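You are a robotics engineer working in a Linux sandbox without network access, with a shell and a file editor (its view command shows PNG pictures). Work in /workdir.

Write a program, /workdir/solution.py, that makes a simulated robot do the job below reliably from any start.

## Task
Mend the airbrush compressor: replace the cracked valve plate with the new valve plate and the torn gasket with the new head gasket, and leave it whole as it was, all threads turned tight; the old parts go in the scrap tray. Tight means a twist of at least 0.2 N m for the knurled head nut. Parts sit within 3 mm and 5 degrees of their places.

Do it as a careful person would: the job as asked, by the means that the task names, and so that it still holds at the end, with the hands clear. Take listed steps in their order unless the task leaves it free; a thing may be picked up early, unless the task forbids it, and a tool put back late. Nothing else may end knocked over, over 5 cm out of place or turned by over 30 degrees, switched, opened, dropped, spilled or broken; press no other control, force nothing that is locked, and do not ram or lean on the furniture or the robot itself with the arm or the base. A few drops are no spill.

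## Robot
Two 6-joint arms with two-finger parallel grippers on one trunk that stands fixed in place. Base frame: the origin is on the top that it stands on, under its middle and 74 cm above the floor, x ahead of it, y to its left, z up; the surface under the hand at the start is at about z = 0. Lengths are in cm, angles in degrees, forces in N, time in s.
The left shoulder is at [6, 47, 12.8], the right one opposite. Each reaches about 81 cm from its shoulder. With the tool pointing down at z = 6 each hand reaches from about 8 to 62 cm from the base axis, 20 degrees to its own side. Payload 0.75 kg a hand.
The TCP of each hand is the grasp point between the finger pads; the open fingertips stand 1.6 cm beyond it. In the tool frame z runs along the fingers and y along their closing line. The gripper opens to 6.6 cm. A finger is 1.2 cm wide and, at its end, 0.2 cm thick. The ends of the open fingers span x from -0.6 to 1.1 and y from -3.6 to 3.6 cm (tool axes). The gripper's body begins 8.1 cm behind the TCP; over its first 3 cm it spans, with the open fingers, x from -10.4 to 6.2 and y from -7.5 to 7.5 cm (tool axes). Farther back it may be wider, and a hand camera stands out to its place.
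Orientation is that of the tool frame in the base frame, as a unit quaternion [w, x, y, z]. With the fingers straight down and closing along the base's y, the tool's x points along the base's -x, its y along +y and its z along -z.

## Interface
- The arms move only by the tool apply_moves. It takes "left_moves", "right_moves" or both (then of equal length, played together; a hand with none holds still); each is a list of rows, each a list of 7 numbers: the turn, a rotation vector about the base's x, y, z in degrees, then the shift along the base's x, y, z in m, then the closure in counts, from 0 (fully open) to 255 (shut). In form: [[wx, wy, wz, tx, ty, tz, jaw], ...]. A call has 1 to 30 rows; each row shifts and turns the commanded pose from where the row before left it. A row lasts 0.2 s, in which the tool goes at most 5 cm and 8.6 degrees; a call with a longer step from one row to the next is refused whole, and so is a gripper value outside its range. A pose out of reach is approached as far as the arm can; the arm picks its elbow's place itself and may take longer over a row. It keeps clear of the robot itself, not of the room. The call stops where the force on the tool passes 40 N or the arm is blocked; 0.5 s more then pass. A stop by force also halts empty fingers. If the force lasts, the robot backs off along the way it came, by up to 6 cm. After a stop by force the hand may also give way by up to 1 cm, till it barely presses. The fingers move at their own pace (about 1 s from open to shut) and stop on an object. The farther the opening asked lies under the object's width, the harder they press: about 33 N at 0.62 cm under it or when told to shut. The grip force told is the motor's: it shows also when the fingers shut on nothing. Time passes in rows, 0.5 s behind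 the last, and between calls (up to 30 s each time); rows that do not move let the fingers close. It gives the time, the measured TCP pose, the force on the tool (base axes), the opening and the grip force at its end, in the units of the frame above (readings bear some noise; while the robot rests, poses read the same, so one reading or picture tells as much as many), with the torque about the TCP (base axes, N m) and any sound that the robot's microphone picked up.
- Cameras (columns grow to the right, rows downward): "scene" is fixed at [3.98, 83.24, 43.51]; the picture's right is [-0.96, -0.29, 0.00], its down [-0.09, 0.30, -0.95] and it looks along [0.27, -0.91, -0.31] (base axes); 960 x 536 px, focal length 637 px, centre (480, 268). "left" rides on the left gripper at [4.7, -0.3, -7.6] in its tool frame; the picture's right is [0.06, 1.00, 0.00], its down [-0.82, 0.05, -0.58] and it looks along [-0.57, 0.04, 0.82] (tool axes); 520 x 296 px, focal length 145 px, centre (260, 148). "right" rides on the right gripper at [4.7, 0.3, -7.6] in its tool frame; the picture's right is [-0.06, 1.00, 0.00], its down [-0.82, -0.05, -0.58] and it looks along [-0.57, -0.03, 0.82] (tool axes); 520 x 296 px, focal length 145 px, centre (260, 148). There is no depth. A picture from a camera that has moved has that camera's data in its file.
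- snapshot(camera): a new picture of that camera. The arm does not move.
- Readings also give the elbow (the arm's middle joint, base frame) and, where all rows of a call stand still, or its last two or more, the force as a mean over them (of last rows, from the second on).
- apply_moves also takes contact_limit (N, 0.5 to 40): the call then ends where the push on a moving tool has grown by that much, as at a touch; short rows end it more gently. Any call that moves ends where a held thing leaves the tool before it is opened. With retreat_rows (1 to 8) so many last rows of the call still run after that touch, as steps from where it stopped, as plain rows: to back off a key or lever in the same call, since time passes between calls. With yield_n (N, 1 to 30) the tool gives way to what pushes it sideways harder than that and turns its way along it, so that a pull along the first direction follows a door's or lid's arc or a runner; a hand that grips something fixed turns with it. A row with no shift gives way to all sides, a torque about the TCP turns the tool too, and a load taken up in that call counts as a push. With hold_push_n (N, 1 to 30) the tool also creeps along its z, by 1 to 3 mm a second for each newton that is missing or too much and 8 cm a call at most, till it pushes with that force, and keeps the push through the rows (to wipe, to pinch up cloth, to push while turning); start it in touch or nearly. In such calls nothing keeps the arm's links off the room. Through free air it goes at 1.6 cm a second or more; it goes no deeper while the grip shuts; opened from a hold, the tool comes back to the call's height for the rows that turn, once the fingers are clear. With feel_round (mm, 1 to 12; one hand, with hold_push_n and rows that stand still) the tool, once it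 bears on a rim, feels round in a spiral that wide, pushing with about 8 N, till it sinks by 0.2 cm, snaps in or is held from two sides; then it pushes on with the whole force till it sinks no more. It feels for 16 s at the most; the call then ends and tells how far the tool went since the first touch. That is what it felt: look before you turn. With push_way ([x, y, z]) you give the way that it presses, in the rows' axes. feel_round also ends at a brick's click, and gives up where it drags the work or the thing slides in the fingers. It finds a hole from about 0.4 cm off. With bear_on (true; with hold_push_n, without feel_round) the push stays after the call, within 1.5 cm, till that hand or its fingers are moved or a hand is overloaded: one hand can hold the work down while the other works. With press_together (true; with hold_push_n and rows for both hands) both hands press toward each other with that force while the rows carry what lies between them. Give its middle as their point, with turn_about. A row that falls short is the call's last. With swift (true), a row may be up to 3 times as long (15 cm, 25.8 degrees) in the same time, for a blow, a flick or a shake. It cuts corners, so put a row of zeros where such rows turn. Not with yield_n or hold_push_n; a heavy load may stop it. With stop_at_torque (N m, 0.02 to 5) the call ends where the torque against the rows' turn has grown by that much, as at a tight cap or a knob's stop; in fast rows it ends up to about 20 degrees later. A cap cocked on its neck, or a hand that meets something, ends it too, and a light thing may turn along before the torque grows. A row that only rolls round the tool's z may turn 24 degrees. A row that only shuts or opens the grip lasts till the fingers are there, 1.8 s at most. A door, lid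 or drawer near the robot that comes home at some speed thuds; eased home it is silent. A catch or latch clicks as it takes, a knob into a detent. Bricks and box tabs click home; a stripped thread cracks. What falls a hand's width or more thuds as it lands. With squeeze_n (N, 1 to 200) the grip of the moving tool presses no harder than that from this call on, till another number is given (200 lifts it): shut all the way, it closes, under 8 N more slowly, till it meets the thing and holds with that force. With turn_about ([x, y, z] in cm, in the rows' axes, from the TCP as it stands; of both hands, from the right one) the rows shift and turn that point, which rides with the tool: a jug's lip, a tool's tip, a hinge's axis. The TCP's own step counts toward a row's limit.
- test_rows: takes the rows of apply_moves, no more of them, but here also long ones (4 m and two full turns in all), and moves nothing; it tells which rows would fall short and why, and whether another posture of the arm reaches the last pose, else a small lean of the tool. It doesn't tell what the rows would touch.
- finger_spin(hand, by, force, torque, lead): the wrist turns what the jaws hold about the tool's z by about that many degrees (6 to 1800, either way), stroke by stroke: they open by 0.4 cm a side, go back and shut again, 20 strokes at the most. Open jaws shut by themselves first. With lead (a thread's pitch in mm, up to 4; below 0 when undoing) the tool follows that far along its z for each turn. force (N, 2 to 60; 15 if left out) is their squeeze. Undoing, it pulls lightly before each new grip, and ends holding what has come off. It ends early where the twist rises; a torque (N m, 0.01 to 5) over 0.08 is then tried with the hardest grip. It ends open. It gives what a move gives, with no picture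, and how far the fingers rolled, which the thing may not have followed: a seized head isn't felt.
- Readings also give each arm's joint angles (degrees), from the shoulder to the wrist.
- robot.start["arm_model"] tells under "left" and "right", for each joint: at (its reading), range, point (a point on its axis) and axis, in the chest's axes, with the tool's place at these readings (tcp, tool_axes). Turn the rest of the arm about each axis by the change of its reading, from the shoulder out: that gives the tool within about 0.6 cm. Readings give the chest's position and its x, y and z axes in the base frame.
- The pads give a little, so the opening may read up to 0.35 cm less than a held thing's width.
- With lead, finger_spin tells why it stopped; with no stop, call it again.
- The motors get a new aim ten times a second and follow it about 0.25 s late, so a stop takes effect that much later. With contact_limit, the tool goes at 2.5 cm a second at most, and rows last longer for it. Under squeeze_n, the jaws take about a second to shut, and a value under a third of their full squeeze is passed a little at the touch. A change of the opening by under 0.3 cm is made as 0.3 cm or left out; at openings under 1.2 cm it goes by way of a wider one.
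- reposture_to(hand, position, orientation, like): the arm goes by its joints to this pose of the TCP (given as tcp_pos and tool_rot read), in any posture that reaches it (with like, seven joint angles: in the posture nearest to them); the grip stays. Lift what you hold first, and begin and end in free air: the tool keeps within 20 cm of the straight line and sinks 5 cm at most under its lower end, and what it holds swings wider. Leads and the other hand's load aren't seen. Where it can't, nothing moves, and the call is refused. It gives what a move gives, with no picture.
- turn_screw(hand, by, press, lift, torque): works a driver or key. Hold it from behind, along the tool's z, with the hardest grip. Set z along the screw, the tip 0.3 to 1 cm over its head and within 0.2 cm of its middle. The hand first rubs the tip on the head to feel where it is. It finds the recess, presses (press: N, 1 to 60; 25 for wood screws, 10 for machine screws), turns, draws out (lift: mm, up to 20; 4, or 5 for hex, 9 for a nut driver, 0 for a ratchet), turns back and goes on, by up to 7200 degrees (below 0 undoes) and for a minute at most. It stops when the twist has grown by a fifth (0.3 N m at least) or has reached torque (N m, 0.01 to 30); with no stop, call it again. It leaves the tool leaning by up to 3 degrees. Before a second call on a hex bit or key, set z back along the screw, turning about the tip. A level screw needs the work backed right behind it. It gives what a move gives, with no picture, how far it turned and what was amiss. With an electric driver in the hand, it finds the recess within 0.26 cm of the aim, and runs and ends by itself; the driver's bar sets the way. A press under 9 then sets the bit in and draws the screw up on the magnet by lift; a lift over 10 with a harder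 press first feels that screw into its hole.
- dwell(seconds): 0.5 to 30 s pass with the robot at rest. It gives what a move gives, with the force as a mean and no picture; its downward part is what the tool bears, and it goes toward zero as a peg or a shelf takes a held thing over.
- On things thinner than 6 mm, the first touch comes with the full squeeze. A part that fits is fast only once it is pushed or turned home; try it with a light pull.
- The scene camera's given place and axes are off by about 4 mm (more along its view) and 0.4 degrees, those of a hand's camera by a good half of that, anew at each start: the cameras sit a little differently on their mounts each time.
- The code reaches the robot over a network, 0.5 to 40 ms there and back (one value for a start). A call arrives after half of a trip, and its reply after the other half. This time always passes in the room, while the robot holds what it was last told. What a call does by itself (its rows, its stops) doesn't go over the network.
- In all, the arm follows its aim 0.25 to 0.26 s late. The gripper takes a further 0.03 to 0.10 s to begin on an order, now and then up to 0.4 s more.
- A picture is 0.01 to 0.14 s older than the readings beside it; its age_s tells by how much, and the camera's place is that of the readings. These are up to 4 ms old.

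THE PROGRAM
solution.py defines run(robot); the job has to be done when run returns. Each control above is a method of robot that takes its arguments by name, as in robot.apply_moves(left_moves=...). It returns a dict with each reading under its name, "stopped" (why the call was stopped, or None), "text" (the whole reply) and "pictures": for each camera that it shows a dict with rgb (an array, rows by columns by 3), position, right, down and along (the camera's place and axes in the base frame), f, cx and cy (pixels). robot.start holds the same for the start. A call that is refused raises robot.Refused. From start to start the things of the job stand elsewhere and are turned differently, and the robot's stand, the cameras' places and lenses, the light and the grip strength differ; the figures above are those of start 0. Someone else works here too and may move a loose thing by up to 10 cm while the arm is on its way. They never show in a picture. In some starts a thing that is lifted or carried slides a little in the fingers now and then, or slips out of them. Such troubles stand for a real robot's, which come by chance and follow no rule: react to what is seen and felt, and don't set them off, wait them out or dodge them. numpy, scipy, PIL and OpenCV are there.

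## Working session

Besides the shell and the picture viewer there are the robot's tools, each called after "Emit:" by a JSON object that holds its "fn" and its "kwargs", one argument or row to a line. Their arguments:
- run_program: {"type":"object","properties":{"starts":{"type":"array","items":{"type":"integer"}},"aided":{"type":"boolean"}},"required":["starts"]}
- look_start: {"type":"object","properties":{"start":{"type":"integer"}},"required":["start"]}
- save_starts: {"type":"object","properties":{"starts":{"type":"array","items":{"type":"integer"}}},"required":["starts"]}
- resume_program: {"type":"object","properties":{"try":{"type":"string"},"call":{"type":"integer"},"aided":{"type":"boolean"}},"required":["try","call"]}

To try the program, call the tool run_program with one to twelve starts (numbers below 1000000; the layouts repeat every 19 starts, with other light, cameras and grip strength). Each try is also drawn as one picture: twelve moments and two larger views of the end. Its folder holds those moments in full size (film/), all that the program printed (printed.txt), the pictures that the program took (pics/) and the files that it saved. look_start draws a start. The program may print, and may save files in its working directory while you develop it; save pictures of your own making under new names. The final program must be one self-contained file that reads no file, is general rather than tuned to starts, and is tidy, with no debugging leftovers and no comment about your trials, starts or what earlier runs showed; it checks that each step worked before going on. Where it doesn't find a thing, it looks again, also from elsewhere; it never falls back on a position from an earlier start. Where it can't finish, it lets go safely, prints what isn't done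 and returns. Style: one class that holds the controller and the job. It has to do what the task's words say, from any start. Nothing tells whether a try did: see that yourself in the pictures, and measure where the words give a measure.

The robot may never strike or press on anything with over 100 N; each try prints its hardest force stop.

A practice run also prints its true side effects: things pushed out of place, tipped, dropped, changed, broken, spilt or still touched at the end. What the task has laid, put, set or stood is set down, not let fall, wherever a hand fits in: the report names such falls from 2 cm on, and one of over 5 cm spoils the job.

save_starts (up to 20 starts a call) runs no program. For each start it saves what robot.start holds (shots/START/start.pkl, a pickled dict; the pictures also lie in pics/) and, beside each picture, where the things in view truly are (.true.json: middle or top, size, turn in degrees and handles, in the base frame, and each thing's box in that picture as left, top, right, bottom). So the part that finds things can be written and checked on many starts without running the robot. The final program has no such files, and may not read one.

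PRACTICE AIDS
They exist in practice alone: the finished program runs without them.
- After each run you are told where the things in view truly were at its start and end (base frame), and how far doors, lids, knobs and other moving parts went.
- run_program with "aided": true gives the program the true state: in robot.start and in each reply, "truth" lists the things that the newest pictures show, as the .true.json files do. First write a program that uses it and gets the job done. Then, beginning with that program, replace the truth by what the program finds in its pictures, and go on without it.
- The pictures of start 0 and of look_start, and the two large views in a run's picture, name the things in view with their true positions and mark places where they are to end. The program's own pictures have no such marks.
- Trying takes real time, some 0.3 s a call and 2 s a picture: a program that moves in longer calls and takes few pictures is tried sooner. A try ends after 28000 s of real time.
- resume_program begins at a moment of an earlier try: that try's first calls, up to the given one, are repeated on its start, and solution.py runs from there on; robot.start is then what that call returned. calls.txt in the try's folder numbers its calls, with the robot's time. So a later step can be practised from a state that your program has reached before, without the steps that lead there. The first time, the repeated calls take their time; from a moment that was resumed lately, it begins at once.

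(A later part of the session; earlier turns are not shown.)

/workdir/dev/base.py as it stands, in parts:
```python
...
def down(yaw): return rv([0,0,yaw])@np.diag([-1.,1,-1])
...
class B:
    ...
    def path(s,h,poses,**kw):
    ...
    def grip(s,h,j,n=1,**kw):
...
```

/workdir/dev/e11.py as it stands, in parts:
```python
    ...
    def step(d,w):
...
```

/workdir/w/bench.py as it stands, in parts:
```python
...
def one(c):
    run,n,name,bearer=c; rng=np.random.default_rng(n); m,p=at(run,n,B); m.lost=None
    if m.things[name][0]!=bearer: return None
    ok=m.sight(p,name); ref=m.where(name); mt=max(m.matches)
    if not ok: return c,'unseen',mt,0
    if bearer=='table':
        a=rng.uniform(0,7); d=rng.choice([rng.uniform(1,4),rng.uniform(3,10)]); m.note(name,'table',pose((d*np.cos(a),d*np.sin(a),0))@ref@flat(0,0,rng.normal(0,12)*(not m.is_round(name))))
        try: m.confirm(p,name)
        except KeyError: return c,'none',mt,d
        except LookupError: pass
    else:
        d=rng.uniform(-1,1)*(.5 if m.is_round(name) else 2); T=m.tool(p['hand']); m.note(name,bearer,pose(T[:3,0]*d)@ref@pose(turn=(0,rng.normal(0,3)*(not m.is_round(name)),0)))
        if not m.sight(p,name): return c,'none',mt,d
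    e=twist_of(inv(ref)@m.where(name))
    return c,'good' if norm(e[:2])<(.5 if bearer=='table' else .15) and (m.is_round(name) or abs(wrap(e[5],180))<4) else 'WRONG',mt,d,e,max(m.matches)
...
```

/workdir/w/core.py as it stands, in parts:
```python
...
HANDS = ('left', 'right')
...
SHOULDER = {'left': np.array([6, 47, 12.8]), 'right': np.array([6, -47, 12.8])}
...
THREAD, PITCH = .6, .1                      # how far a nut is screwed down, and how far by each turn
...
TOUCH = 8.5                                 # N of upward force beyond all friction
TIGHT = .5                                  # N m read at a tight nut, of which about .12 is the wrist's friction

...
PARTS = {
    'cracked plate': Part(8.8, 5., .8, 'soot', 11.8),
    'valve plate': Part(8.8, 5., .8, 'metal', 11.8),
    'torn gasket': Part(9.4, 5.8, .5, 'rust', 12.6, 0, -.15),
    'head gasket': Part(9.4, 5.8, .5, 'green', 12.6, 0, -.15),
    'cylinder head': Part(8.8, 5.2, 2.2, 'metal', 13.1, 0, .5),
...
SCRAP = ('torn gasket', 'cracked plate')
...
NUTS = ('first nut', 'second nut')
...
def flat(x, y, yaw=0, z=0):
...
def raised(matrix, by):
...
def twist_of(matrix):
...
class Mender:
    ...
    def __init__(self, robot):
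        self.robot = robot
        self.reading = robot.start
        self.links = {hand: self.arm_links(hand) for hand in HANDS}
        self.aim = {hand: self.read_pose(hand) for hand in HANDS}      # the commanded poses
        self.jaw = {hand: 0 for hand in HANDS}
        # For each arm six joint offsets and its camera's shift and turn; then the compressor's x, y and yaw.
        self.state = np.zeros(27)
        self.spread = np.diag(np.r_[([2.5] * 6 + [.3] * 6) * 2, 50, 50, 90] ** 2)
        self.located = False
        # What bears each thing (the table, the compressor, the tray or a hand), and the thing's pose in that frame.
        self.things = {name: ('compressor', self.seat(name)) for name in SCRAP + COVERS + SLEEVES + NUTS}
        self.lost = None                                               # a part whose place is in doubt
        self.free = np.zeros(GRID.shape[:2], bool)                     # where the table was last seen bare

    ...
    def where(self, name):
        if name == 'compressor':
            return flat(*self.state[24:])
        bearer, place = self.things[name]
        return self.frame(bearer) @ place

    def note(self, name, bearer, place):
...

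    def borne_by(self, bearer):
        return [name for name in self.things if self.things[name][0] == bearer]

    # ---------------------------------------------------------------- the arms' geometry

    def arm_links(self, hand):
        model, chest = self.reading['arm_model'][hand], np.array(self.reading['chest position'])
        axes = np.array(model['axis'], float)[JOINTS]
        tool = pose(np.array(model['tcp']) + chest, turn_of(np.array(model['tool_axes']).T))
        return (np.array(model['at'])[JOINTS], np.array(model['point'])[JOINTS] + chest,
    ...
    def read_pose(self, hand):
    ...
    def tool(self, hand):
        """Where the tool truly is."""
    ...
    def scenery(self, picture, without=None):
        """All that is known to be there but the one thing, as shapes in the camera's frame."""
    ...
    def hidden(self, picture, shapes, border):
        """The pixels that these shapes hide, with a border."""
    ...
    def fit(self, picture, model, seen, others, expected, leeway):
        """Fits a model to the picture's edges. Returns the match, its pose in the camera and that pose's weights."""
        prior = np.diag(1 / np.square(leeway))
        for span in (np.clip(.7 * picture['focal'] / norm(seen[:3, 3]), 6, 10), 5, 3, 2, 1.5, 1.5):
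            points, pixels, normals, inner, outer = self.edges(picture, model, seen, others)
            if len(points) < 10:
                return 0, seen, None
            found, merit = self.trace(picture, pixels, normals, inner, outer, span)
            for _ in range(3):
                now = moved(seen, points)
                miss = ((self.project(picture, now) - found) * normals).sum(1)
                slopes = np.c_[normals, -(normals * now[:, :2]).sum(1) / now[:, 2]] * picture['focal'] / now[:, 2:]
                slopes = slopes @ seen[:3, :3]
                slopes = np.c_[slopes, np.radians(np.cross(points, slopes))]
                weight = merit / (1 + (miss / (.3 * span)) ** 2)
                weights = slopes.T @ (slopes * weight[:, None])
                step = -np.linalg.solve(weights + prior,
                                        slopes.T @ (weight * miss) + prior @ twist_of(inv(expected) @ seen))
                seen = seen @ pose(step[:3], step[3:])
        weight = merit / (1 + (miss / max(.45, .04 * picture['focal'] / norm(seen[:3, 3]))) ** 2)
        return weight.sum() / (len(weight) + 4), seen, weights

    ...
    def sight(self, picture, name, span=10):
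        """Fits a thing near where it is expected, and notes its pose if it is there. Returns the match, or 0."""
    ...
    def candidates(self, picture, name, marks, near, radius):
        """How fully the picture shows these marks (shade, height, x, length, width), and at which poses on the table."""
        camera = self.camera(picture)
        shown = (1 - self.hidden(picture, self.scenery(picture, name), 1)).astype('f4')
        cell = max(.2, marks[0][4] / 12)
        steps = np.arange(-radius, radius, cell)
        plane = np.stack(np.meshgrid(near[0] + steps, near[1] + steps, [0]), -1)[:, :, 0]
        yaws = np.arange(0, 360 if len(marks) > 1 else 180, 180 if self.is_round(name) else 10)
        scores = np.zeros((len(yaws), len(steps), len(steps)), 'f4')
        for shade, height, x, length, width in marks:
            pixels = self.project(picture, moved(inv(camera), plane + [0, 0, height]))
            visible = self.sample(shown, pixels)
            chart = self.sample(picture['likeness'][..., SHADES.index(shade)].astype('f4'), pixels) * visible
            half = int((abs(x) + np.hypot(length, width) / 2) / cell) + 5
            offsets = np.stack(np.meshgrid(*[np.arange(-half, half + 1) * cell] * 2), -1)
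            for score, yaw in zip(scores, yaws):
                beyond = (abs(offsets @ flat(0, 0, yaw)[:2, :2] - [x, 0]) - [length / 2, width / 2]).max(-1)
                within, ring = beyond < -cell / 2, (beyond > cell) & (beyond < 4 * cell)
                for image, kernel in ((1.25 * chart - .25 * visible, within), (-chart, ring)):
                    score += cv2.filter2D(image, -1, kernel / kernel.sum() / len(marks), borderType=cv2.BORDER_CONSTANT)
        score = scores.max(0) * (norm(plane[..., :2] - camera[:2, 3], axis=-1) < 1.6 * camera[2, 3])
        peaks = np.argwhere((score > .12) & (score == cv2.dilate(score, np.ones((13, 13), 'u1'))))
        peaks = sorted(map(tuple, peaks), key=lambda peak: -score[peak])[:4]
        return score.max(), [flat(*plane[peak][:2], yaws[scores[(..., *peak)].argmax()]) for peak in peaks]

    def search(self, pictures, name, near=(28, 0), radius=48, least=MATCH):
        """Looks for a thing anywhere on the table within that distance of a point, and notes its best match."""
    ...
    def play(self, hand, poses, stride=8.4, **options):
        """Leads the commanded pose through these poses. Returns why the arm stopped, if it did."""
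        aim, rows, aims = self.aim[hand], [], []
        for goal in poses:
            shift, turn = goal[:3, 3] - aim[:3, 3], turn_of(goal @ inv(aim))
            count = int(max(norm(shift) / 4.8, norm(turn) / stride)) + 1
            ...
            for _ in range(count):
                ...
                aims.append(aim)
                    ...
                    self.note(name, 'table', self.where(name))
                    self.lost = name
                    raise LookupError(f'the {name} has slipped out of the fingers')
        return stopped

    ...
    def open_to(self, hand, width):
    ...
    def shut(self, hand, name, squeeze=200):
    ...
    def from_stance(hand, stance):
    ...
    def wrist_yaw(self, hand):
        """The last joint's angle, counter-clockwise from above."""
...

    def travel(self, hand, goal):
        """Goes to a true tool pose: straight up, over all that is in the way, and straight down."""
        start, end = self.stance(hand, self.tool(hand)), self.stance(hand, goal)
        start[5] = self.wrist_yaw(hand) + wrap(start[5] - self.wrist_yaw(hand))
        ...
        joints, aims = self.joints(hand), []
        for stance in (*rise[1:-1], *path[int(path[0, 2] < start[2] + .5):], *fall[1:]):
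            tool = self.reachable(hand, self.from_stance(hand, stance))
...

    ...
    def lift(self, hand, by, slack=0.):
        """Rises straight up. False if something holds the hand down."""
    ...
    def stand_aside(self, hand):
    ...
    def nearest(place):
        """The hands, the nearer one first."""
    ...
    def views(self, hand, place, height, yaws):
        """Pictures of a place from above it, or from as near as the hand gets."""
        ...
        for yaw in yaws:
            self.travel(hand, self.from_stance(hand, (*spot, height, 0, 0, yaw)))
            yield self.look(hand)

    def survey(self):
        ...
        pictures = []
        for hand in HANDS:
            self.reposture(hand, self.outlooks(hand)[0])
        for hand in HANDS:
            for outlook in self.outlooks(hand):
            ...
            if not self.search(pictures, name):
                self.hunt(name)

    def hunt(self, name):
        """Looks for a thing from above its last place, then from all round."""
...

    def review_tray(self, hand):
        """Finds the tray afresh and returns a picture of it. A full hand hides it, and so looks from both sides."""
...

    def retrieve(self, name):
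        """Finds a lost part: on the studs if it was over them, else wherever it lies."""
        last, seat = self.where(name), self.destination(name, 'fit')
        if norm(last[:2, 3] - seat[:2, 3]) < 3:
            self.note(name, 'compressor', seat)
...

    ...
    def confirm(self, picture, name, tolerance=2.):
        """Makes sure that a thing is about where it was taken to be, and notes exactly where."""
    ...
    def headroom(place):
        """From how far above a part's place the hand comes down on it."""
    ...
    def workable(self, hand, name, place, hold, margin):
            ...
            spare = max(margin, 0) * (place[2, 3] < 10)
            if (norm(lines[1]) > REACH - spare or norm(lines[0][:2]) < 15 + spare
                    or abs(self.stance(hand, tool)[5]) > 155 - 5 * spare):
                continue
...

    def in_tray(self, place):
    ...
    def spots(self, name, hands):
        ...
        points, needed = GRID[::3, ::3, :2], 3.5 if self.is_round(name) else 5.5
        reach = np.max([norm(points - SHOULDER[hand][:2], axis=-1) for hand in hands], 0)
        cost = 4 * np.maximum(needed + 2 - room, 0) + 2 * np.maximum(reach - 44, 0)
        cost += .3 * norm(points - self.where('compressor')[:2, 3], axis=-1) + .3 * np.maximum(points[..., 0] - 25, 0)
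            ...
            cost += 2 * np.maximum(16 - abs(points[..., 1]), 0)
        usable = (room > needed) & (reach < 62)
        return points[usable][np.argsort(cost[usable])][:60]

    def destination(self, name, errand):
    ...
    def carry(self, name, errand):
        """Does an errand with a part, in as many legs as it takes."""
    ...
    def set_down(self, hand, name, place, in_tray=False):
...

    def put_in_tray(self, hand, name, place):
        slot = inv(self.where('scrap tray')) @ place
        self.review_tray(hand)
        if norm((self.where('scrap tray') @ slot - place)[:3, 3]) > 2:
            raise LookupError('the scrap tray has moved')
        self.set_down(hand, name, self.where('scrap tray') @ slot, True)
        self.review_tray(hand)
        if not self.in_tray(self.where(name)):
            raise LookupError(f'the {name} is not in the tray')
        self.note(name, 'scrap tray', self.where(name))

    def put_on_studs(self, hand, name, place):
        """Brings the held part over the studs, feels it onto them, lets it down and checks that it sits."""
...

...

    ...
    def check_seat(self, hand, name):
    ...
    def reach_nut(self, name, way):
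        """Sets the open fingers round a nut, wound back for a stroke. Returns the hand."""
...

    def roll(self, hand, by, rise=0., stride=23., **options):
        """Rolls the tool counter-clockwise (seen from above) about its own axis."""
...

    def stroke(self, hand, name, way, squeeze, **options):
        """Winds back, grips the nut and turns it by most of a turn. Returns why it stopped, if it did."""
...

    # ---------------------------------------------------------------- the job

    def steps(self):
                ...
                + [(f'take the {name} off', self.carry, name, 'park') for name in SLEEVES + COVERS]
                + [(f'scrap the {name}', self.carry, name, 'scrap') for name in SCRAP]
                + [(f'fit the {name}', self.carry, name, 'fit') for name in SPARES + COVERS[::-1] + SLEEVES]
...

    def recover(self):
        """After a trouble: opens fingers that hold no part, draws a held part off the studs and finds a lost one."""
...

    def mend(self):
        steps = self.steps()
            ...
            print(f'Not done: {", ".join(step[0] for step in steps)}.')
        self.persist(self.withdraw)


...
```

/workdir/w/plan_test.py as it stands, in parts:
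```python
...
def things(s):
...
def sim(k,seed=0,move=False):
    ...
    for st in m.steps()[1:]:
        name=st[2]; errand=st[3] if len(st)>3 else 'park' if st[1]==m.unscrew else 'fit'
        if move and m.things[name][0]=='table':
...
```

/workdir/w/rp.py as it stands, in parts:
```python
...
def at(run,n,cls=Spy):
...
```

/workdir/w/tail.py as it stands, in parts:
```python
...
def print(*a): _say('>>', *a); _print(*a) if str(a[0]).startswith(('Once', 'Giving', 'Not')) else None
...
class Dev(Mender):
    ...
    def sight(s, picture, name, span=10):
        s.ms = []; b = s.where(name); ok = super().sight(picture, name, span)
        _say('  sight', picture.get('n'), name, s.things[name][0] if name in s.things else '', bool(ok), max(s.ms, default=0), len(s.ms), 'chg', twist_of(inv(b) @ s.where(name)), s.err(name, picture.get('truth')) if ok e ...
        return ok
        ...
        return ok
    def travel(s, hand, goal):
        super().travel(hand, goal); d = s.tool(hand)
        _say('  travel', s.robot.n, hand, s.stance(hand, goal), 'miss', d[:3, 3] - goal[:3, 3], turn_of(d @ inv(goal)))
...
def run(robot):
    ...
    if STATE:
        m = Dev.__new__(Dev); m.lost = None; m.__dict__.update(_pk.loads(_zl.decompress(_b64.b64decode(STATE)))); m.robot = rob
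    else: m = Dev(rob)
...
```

```bash
cd /workdir/w; python3 - <<'EOF'
s=open('core.py').read()
def rep(a,b,n=1):
    global s
    assert s.count(a)==n,(s.count(a),a)
    s=s.replace(a,b)
rep("""        weight = merit / (1 + (miss / max(.45, .04 * picture['focal'] / norm(seen[:3, 3]))) ** 2)
""","")
rep("""        for span in (np.clip(.7 * picture['focal'] / norm(seen[:3, 3]), 6, 10), 5, 3, 2, 1.5, 1.5):
""","""        scale = picture['focal'] / norm(seen[:3, 3])
        for span in (np.clip(.7 * scale, 6, 10), 5, 3, 2, 1.5, 1.5):
""")
rep("weight = merit / (1 + (miss / (.3 * span)) ** 2)","weight = merit / (1 + (miss / max(.3 * span, .06 * scale)) ** 2)")
rep("""        shown = (1 - self.hidden(picture, self.scenery(picture, name), 1)).astype('f4')
""","""        cover = [shape for shape in self.scenery(picture, name) if shape[1] != PARTS['scrap tray'].colour]
        shown = (1 - self.hidden(picture, cover, 1)).astype('f4')
""")
open('core.py','w').write(s)
EOF
export OMP_NUM_THREADS=1; python3 bench.py table 1 14; python3 bench.py hand 2 14; python3 - <<'EOF'
from rp import *
m,p=at('020_start0',1256); print(m.search([p],'first nut',(22,17),16),m.matches)
m,p=at('020_start7',700); 
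try: m.confirm(p,'cylinder head',.7)
except LookupError as e: print(e,twist_of(m.where('cylinder head')),np.round(m.matches,2))
m,p=at('020_start7',711); print(m.sight(p,'cylinder head'),twist_of(m.things['cylinder head'][1]))
EOF
grep -h "sight.* \(sleeve\|nut\) compressor" ../runs/020_start{0,9,14,15}/trace.txt | cut -c1-140; for r in 0 9 14 15; do awk '/STEP/{if(n)printf "%d ",$(NF-2)-c; c=$(NF-2); n=1}END{print ""}' ../runs/020_start$r/trace.txt; done
```

```text
nut {'good': 31} match pct [0.59 0.64 0.7 ]
sleeve {'good': 30} match pct [0.7  0.82 0.84]
head cover {'good': 15} match pct [0.78 0.79 0.83]
cylinder head {'good': 16} match pct [0.71 0.72 0.8 ]
torn gasket {'good': 15} match pct [0.63 0.65 0.7 ]
cracked plate {'good': 15} match pct [0.54 0.75 0.81]
valve plate {'good': 12} match pct [0.59 0.72 0.81]
head gasket {'good': 10} match pct [0.69 0.73 0.78]
144 20.339434385299683
nut {'good': 30} match pct [0.55 0.6  0.71]
sleeve {'good': 31} match pct [0.51 0.6  0.7 ]
head cover {'good': 18} match pct [0.7  0.7  0.75]
cylinder head {'good': 18} match pct [0.56 0.67 0.79]
torn gasket {'good': 9} match pct [0.59 0.63 0.66]
cracked plate {'good': 8} match pct [0.76 0.77 0.81]
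valve plate {'good': 15} match pct [0.63 0.65 0.74]
head gasket {'good': 11} match pct [0.64 0.66 0.68]
140 21.960540056228638
True [np.float64(0.43), np.float64(0.42), np.float64(0.08), np.float64(0.03), np.float64(0.46), np.float64(0.4), np.float64(0.07)]
the cylinder head has moved [  16.49   33.15    0.06   -0.27   -0.25 -131.85] [0.37 0.31 0.33 0.47 0.86]
0.8642626352222121 [  1.64   0.04   1.97  -1.14 179.54   0.23]
  sight 1185 first sleeve compressor True 0.46 4 chg [ 0.04 -0.    0.   -0.   -0.   -0.  ] ERR [-0.   -0.07  0.  ] true [30.2, 5.7, 16.9] ya
  sight 1243 second sleeve compressor True 0.51 4 chg [-0.06 -0.03  0.   -0.   -0.   -0.  ] ERR [ 0.07 -0.05  0.  ] true [28.4, -0.3, 16.9] 
  sight 1314 first nut compressor True 0.47 4 chg [-0.01 -0.    0.   -0.   -0.   -0.  ] ERR [-0.03 -0.02  0.05] true [30.2, 5.7, 18.7] yaw -
  sight 1367 first nut compressor True 0.51 4 chg [ 0.03 -0.01 -0.   -0.    0.   -0.  ] ERR [-0.04 -0.05  0.05] true [30.2, 5.7, 18.1] yaw -
  sight 1421 second nut compressor True 0.43 4 chg [-0.07  0.01 -0.   -0.   -0.   -0.  ] ERR [ 0.03 -0.05  0.05] true [28.4, -0.3, 18.7] yaw
  sight 1487 second nut compressor True 0.43 4 chg [-0.08 -0.13 -0.   -0.    0.   -0.  ] ERR [-0.14  0.13  0.05] true [28.5, -0.3, 18.1] yaw
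  sight 883 first sleeve compressor True 0.4 4 chg [ 0.06  0.03  0.    0.   -0.   -0.  ] ERR [-0.14 -0.1   0.  ] true [26.4, 8.4, 16.9] yaw 
  sight 955 second sleeve compressor True 0.45 4 chg [-0.04 -0.03  0.    0.   -0.   -0.  ] ERR [-0.12 -0.07  0.  ] true [29.1, 2.9, 16.9] ya
  sight 1006 first nut compressor True 0.61 1 chg [-0.03 -0.03 -0.   -0.   -0.    0.  ] ERR [-0.13 -0.05  0.05] true [26.3, 8.4, 18.7] yaw -
  sight 1101 first nut compressor True 0.54 4 chg [-0.02 -0.01  0.    0.   -0.   -0.  ] ERR [0.03 0.04 0.05] true [26.4, 5.7, 18.1] yaw -53.
  sight 1157 second nut compressor True 0.5 4 chg [-0.    0.01 -0.    0.   -0.   -0.  ] ERR [0.08 0.03 0.05] true [28.8, 0.0, 18.7] yaw -84.
  sight 1246 second nut compressor True 0.54 4 chg [ 0.1  -0.05  0.   -0.   -0.   -0.  ] ERR [-0.03 -0.08  0.05] true [28.9, -0.4, 18.1] yaw
  sight 816 first sleeve compressor True 0.57 4 chg [ 0.1  -0.02 -0.    0.    0.    0.  ] ERR [ 0.09  0.1  -0.  ] true [30.9, -0.2, 16.9] ya
  sight 868 second sleeve compressor True 0.46 4 chg [ 0.02  0.    0.    0.   -0.    0.  ] ERR [0.04 0.05 0.  ] true [31.0, -6.4, 16.9] yaw 
  sight 918 first nut compressor True 0.49 4 chg [ 0.02 -0.01 -0.   -0.    0.    0.  ] ERR [0.05 0.04 0.05] true [30.9, -0.2, 18.7] yaw -4.0
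  sight 998 first nut compressor True 0.62 1 chg [-0.01  0.1  -0.   -0.   -0.    0.  ] ERR [ 0.09 -0.04  0.05] true [29.8, 3.6, 18.1] yaw 12
  sight 1045 second nut compressor True 0.5 4 chg [-0.02 -0.07 -0.    0.   -0.    0.  ] ERR [ 0.05 -0.07  0.05] true [26.8, -1.8, 18.7] yaw 
  sight 1109 second nut compressor True 0.43 4 chg [-0.06  0.06 -0.   -0.   -0.    0.  ] ERR [ 0.08 -0.01  0.05] true [26.8, -1.8, 18.1] yaw
  sight 909 first sleeve compressor True 0.37 4 chg [-0.03 -0.03  0.   -0.   -0.   -0.  ] ERR [ 0.02 -0.13  0.  ] true [28.5, 9.2, 16.9] yaw
  sight 967 second sleeve compressor True 0.56 4 chg [ 0.03 -0.04 -0.   -0.    0.    0.  ] ERR [ 0.08 -0.15 -0.  ] true [33.6, 5.7, 16.9] ya
  sight 1018 first nut compressor True 0.56 4 chg [ 0.01 -0.05 -0.    0.   -0.   -0.  ] ERR [ 0.02 -0.07  0.05] true [28.5, 9.1, 18.7] yaw 6
  sight 1090 first nut compressor True 0.51 4 chg [ 0.05 -0.03 -0.    0.    0.    0.  ] ERR [ 0.08 -0.09  0.05] true [28.5, 9.1, 18.1] yaw -
  sight 1141 second nut compressor True 0.53 4 chg [ 0.09 -0.1  -0.   -0.    0.   -0.  ] ERR [ 0.06 -0.14  0.05] true [33.6, 5.6, 18.7] yaw 
  sight 1196 second nut compressor True 0.56 4 chg [ 0.01 -0.01  0.    0.   -0.   -0.  ] ERR [-0.   -0.02  0.05] true [33.7, 5.7, 18.1] yaw 
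38 85 80 45 39 40 50 55 33 6 22 4 28 24 4 28 71 39 28 45 6 28 6 28 62 61 59 61 57 53 58 19 107 
38 85 80 42 37 41 48 104 70 46 61 60 60 55 56 72 96 2 20 30 
39 86 82 39 36 38 36 23 53 60 65 56 63 88 52 52 99 2 31 
38 85 78 40 37 39 53 105 111 25 64 61 60 55 58 58 125 
```

```bash
cd /workdir/w; python3 - <<'EOF'
s=open('core.py').read()
def rep(a,b,n=1):
    global s
    assert s.count(a)==n,(s.count(a),a)
    s=s.replace(a,b)
rep("""        self.lost = None                                               # a part whose place is in doubt
""","""        self.lost = []                                                 # things whose place is in doubt
        self.wound = {name: 0 for name in NUTS}                        # degrees that each nut has been run down
""")
rep("""                    self.lost = name
                    raise LookupError(f'the {name} has slipped out of the fingers')
""","""                    raise self.missed(name, 'has slipped out of the fingers')
""")
rep("""    def borne_by(self, bearer):
        return [name for name in self.things if self.things[name][0] == bearer]
""","""    def borne_by(self, bearer):
        return [name for name in self.things if self.things[name][0] == bearer]

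    def missed(self, name, how):
        \"\"\"Notes that a thing has to be looked for, and returns the error to raise.\"\"\"
        if name not in self.lost:
            self.lost.append(name)
        return LookupError(f'the {name} {how}')
""")
rep('''    def travel(self, hand, goal):
        """Goes to a true tool pose: straight up, over all that is in the way, and straight down."""
''','''    def travel(self, hand, goal, descend=True):
        """Goes to a true tool pose: straight up, over all that is in the way, and straight down if it is to descend."""
''')
rep("*path[int(path[0, 2] < start[2] + .5):], *fall[1:]):","*path[int(path[0, 2] < start[2] + .5):], *fall[1:][:99 * descend]):")
rep("self.travel(hand, self.from_stance(hand, (*spot, height, 0, 0, yaw)))","self.travel(hand, self.from_stance(hand, (*spot, height, 0, 0, yaw)), False)")
a=s.index("    def review_tray("); b=s.index("    def retrieve(")
s=s[:a]+'''    def review(self, name):
        """Finds the tray or the compressor afresh, from high above."""
        last = self.where(name)
        for picture in self.views(self.nearest(last)[0], last, 28, (0, 90, -90)):
            if self.search([picture], name, last[:2, 3], 24):
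                return
        self.hunt(name)

'''+s[b:]
rep("""        last, seat = self.where(name), self.destination(name, 'fit')
""","""        if name == 'compressor':
            return self.review(name)
        last, seat = self.where(name), self.destination(name, 'fit')
""")
rep("""                self.hunt(name)
                raise LookupError(f'the {name} had to be looked for')
""","""                raise self.missed(name, 'is not seen')
""")
a=s.index("    def put_in_tray("); b=s.index("    def put_on_studs(")
s=s[:a]+'''    def put_in_tray(self, hand, name, place):
        self.set_down(hand, name, place, True)
        self.review('scrap tray')
        if not self.in_tray(self.where(name)):
            raise LookupError(f'the {name} is not in the tray')
        self.note(name, 'scrap tray', self.where(name))

    def scrap(self, name):
        self.review('scrap tray')
        self.carry(name, 'scrap')

'''+s[b:]
rep("""            self.lost = name
            raise LookupError(f'the {name} is not seen in its place')
""","""            raise self.missed(name, 'is not seen in its place')
""")
rep("self.carry, name, 'scrap') for name in SCRAP]","self.scrap, name) for name in SCRAP]")
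rep("norm(lines[0][:2]) < 15 + spare\n","norm(lines[0][:2]) < 15 + spare\n")
rep("usable = (room > needed) & (reach < 62)","usable = (room > needed) & (reach.max(0) < 62) & (reach.min(0) > 17.5)")
rep("reach = np.max([norm(points - SHOULDER[hand][:2], axis=-1) for hand in hands], 0)","reach = np.array([norm(points - SHOULDER[hand][:2], axis=-1) for hand in hands])")
rep("2 * np.maximum(reach - 44, 0)","2 * np.maximum(reach.max(0) - 44, 0)")
a=s.index("    def stroke(self"); b=s.index("    # ---------------------------------------------------------------- the job")
s=s[:a]+'''    def grip_nut(self, hand, name, yaw, squeeze):
        """Lets go of a nut, winds the wrist back and grips it anew."""
        self.open_to(hand, 3.6)
        self.roll(hand, yaw - self.wrist_yaw(hand))
        self.shut(hand, name, squeeze)

    def twist(self, hand):
        """The torque against a clockwise roll, with the wrist's friction."""
        return -self.read_pose(hand)[:3, 2] @ self.reading[hand + '_ft_torque']

    def unscrew(self, name):
        if self.things[name][0] == 'compressor':
            hand = self.reach_nut(name, 1)
            for stroke in range(8):
                self.grip_nut(hand, name, -165, 15 if stroke else 200)
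                self.roll(hand, 330, 23 if stroke else 6, PITCH)
            self.open_to(hand, 3.6)
            self.things[name], self.wound[name] = ('compressor', raised(self.seat(name), THREAD)), 0
            self.lift(hand, 2.5)
        self.carry(name, 'park')

    def run_down(self, hand, name, friction):
        """One clockwise stroke, so slow that it ends before the compressor turns along. True if the nut resists."""
        self.grip_nut(hand, name, 165, 10)
        for _ in range(3):
            before = self.wrist_yaw(hand)
            stopped = self.roll(hand, -110, 4, PITCH, stop_at_torque=.12)
            self.wound[name] += before - self.wrist_yaw(hand)
            print('stroke', stopped, self.wound[name], self.twist(hand), self.tool(hand)[2, 3])
            if stopped or self.twist(hand) > friction + .14:
                return True
        return False

    def tighten(self, hand, name, friction):
        """Turns a nut on by small steps with the hardest grip. True once it bears the full twist."""
        self.grip_nut(hand, name, self.wrist_yaw(hand).clip(-70, 165), 200)
        twists = [0]
        while len(twists) < 60 and min(twists[-2:]) < friction + TIGHT:
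            self.roll(hand, -1.5)
            twists.append(self.twist(hand))
        print('tight', friction, np.round(twists, 2))
        return min(twists[-2:]) >= friction + TIGHT

    def screw_on(self, name):
        self.carry(name, 'fit')
        hand = self.reach_nut(name, -1)
        idling = []
        for _ in range(5):
            self.roll(hand, -3)
            idling.append(self.twist(hand))
        print('idle', np.round(idling, 2))
        friction = max(np.median(idling), .08)
        if not any(self.run_down(hand, name, friction) and self.tighten(hand, name, friction) for _ in range(12)):
            raise LookupError(f'the {name} does not get tight')
        self.open_to(hand, 3.6)
        self.things[name] = ('compressor', self.seat(name))
        self.lift(hand, 2.5)
        if self.wound[name] < .6 * 360 * THREAD / PITCH:
            self.unscrew(name)
            raise LookupError(f'the {name} jammed before it was down')
        self.check_seat(hand, name)
        self.stand_aside(hand)

'''+s[b:]
a=s.index("    def roll(self"); b=s.index("    def grip_nut(")
s=s[:a]+'''    def roll(self, hand, by, stride=23., pitch=0., **options):
        """Rolls the tool counter-clockwise (seen from above) about its own axis, following a thread."""
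        angles = np.linspace(0, -by, int(abs(by) / stride) + 2)[1:]
        return self.play(hand, [self.aim[hand] @ flat(0, 0, angle, pitch * angle / 360) for angle in angles],
                         23.9, **options)

'''+s[b:]
rep("TIGHT = .5                                  # N m read at a tight nut, of which about .12 is the wrist's friction","TIGHT = .31                                 # N m that the nuts are given, beyond the wrist's friction")
a=s.index("    def recover(self"); b=s.index("    def mend(self")
s=s[:a]+'''    def free_hands(self):
        """Opens fingers that hold no part, and lays a held part down."""
        for hand in HANDS:
            if self.jaw[hand] == 255 and not self.borne_by(hand):
                self.open_to(hand, self.reading[hand + '_grip_width'] + 1.1)
            for name in self.borne_by(hand):
                place = inv(self.where('compressor')) @ self.where(name)
                if norm(place[:2, 3]) < 4:
                    self.lift(hand, self.headroom(place), .06)
                self.carry(name, 'park')

    def persist(self, step, *arguments):
        """Does a step; after a trouble frees the hands, finds what is lost and begins anew. True if it is done."""
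        for _ in range(10):
            try:
                self.free_hands()
                while self.lost:
                    self.retrieve(self.lost[0])
                    self.lost.pop(0)
                step(*arguments)
                return True
            except LookupError as trouble:
                print(f'Once more: {trouble}.')
            except (RuntimeError, self.robot.Refused) as trouble:
                print(f'Giving up: {trouble}.')
                break
        self.lost.clear()
        return False

'''+s[b:]
rep("        self.persist(self.withdraw)\n","        for hand in HANDS:\n            self.persist(self.stand_aside, hand)\n")
open('core.py','w').write(s)
t=open('tail.py').read()
t=t.replace("m.lost = None; ","").replace("def travel(s, hand, goal):\n        super().travel(hand, goal);","def travel(s, hand, goal, *a):\n        super().travel(hand, goal, *a);")
t=t.replace("bool(ok), max(s.ms, default=0), len(s.ms), 'chg'","bool(ok), max(s.ms, default=0), len(s.ms), 'chg'")
open('tail.py','w').write(t)
t=open('plan_test.py').read()
t=t.replace("'park' if st[1]==m.unscrew else 'fit'","'park' if st[1]==m.unscrew else 'scrap' if st[1]==m.scrap else 'fit'")
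open('plan_test.py','w').write(t)
t=open('bench.py').read()
t=t.replace("m.lost=None","m.lost=[]").replace("        except KeyError: return c,'none',mt,d\n        except LookupError: pass\n","        except LookupError:\n            if m.lost: return c,'none',mt,d\n")
open('bench.py','w').write(t)
EOF
python3 - <<'EOF'
from plan_test import *
for k in range(19):
    m=sim(k); print(k,' '.join(o for o in m.o[4:] if '(' in o or 'FAIL' in o),end='; ')
    for seed in range(1,7):
        t=time.time(); m=sim(k,seed,seed>2)
        if 'FAIL' in m.o[-1] or len(m.o)>19: print('\n   ',seed,len(m.o),' '.join(m.o[-3:]),time.time()-t)
EOF
python3 mk.py
```

```text
0 heac:l0(16,26) cylh:l0(8,29); 1 heac:r12(33,-13) cylh:r0(18,-34); 2 heac:r0(12,-25) cylh:r12(33,-13); 3 heac:l0(6,29) cylh:l0(24,40); 4 heac:r4(8,-28) cylh:r4(22,-7) valp:l8(14,0) heag:l0(14,0); 5 heac:l4(16,26) cylh:l4(6,22); 6 heac:r0(9,-16) cylh:r0(9,-30); 
    3 11 valp:l16 heag:l12 FAIL neither hand can bring the cylinder head to its place at [ 10.36  -0.71   0.08  -0.    -0.   -96.09] 9.171412944793701
7 heac:l0(9,17) cylh:l0(12,29) torg:l0(14,-8) crap:l0(14,-8); 8 heac:l0(15,26) cylh:l0(6,28); 9 heac:l0(16,32) cylh:l0(6,16) torg:l12(15,-4) crap:l12(15,-4); 10 heac:l0(16,32) cylh:l8(39,23) torg:l8(15,0) crap:l8(15,0); 11 heac:l0(15,26) cylh:l8(6,17); 12 heac:r8(8,-16) cylh:r0(15,-28); 13 heac:r8(16,-31) cylh:r8(8,-16) valp:l0(15,0) heag:l0(15,0); 14 heac:r0(16,-31) cylh:r0(8,-26); 15 heac:l0(6,18) cylh:l0(15,30) torg:l8(15,0) crap:l8(15,0); 16 heac:l0(10,26) cylh:l0(34,40); 17 heac:l0(9,26) cylh:l12(12,10); 18 heac:l0(16,32) cylh:l0(6,29) torg:l0(14,8) crap:l0(14,8); 
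```

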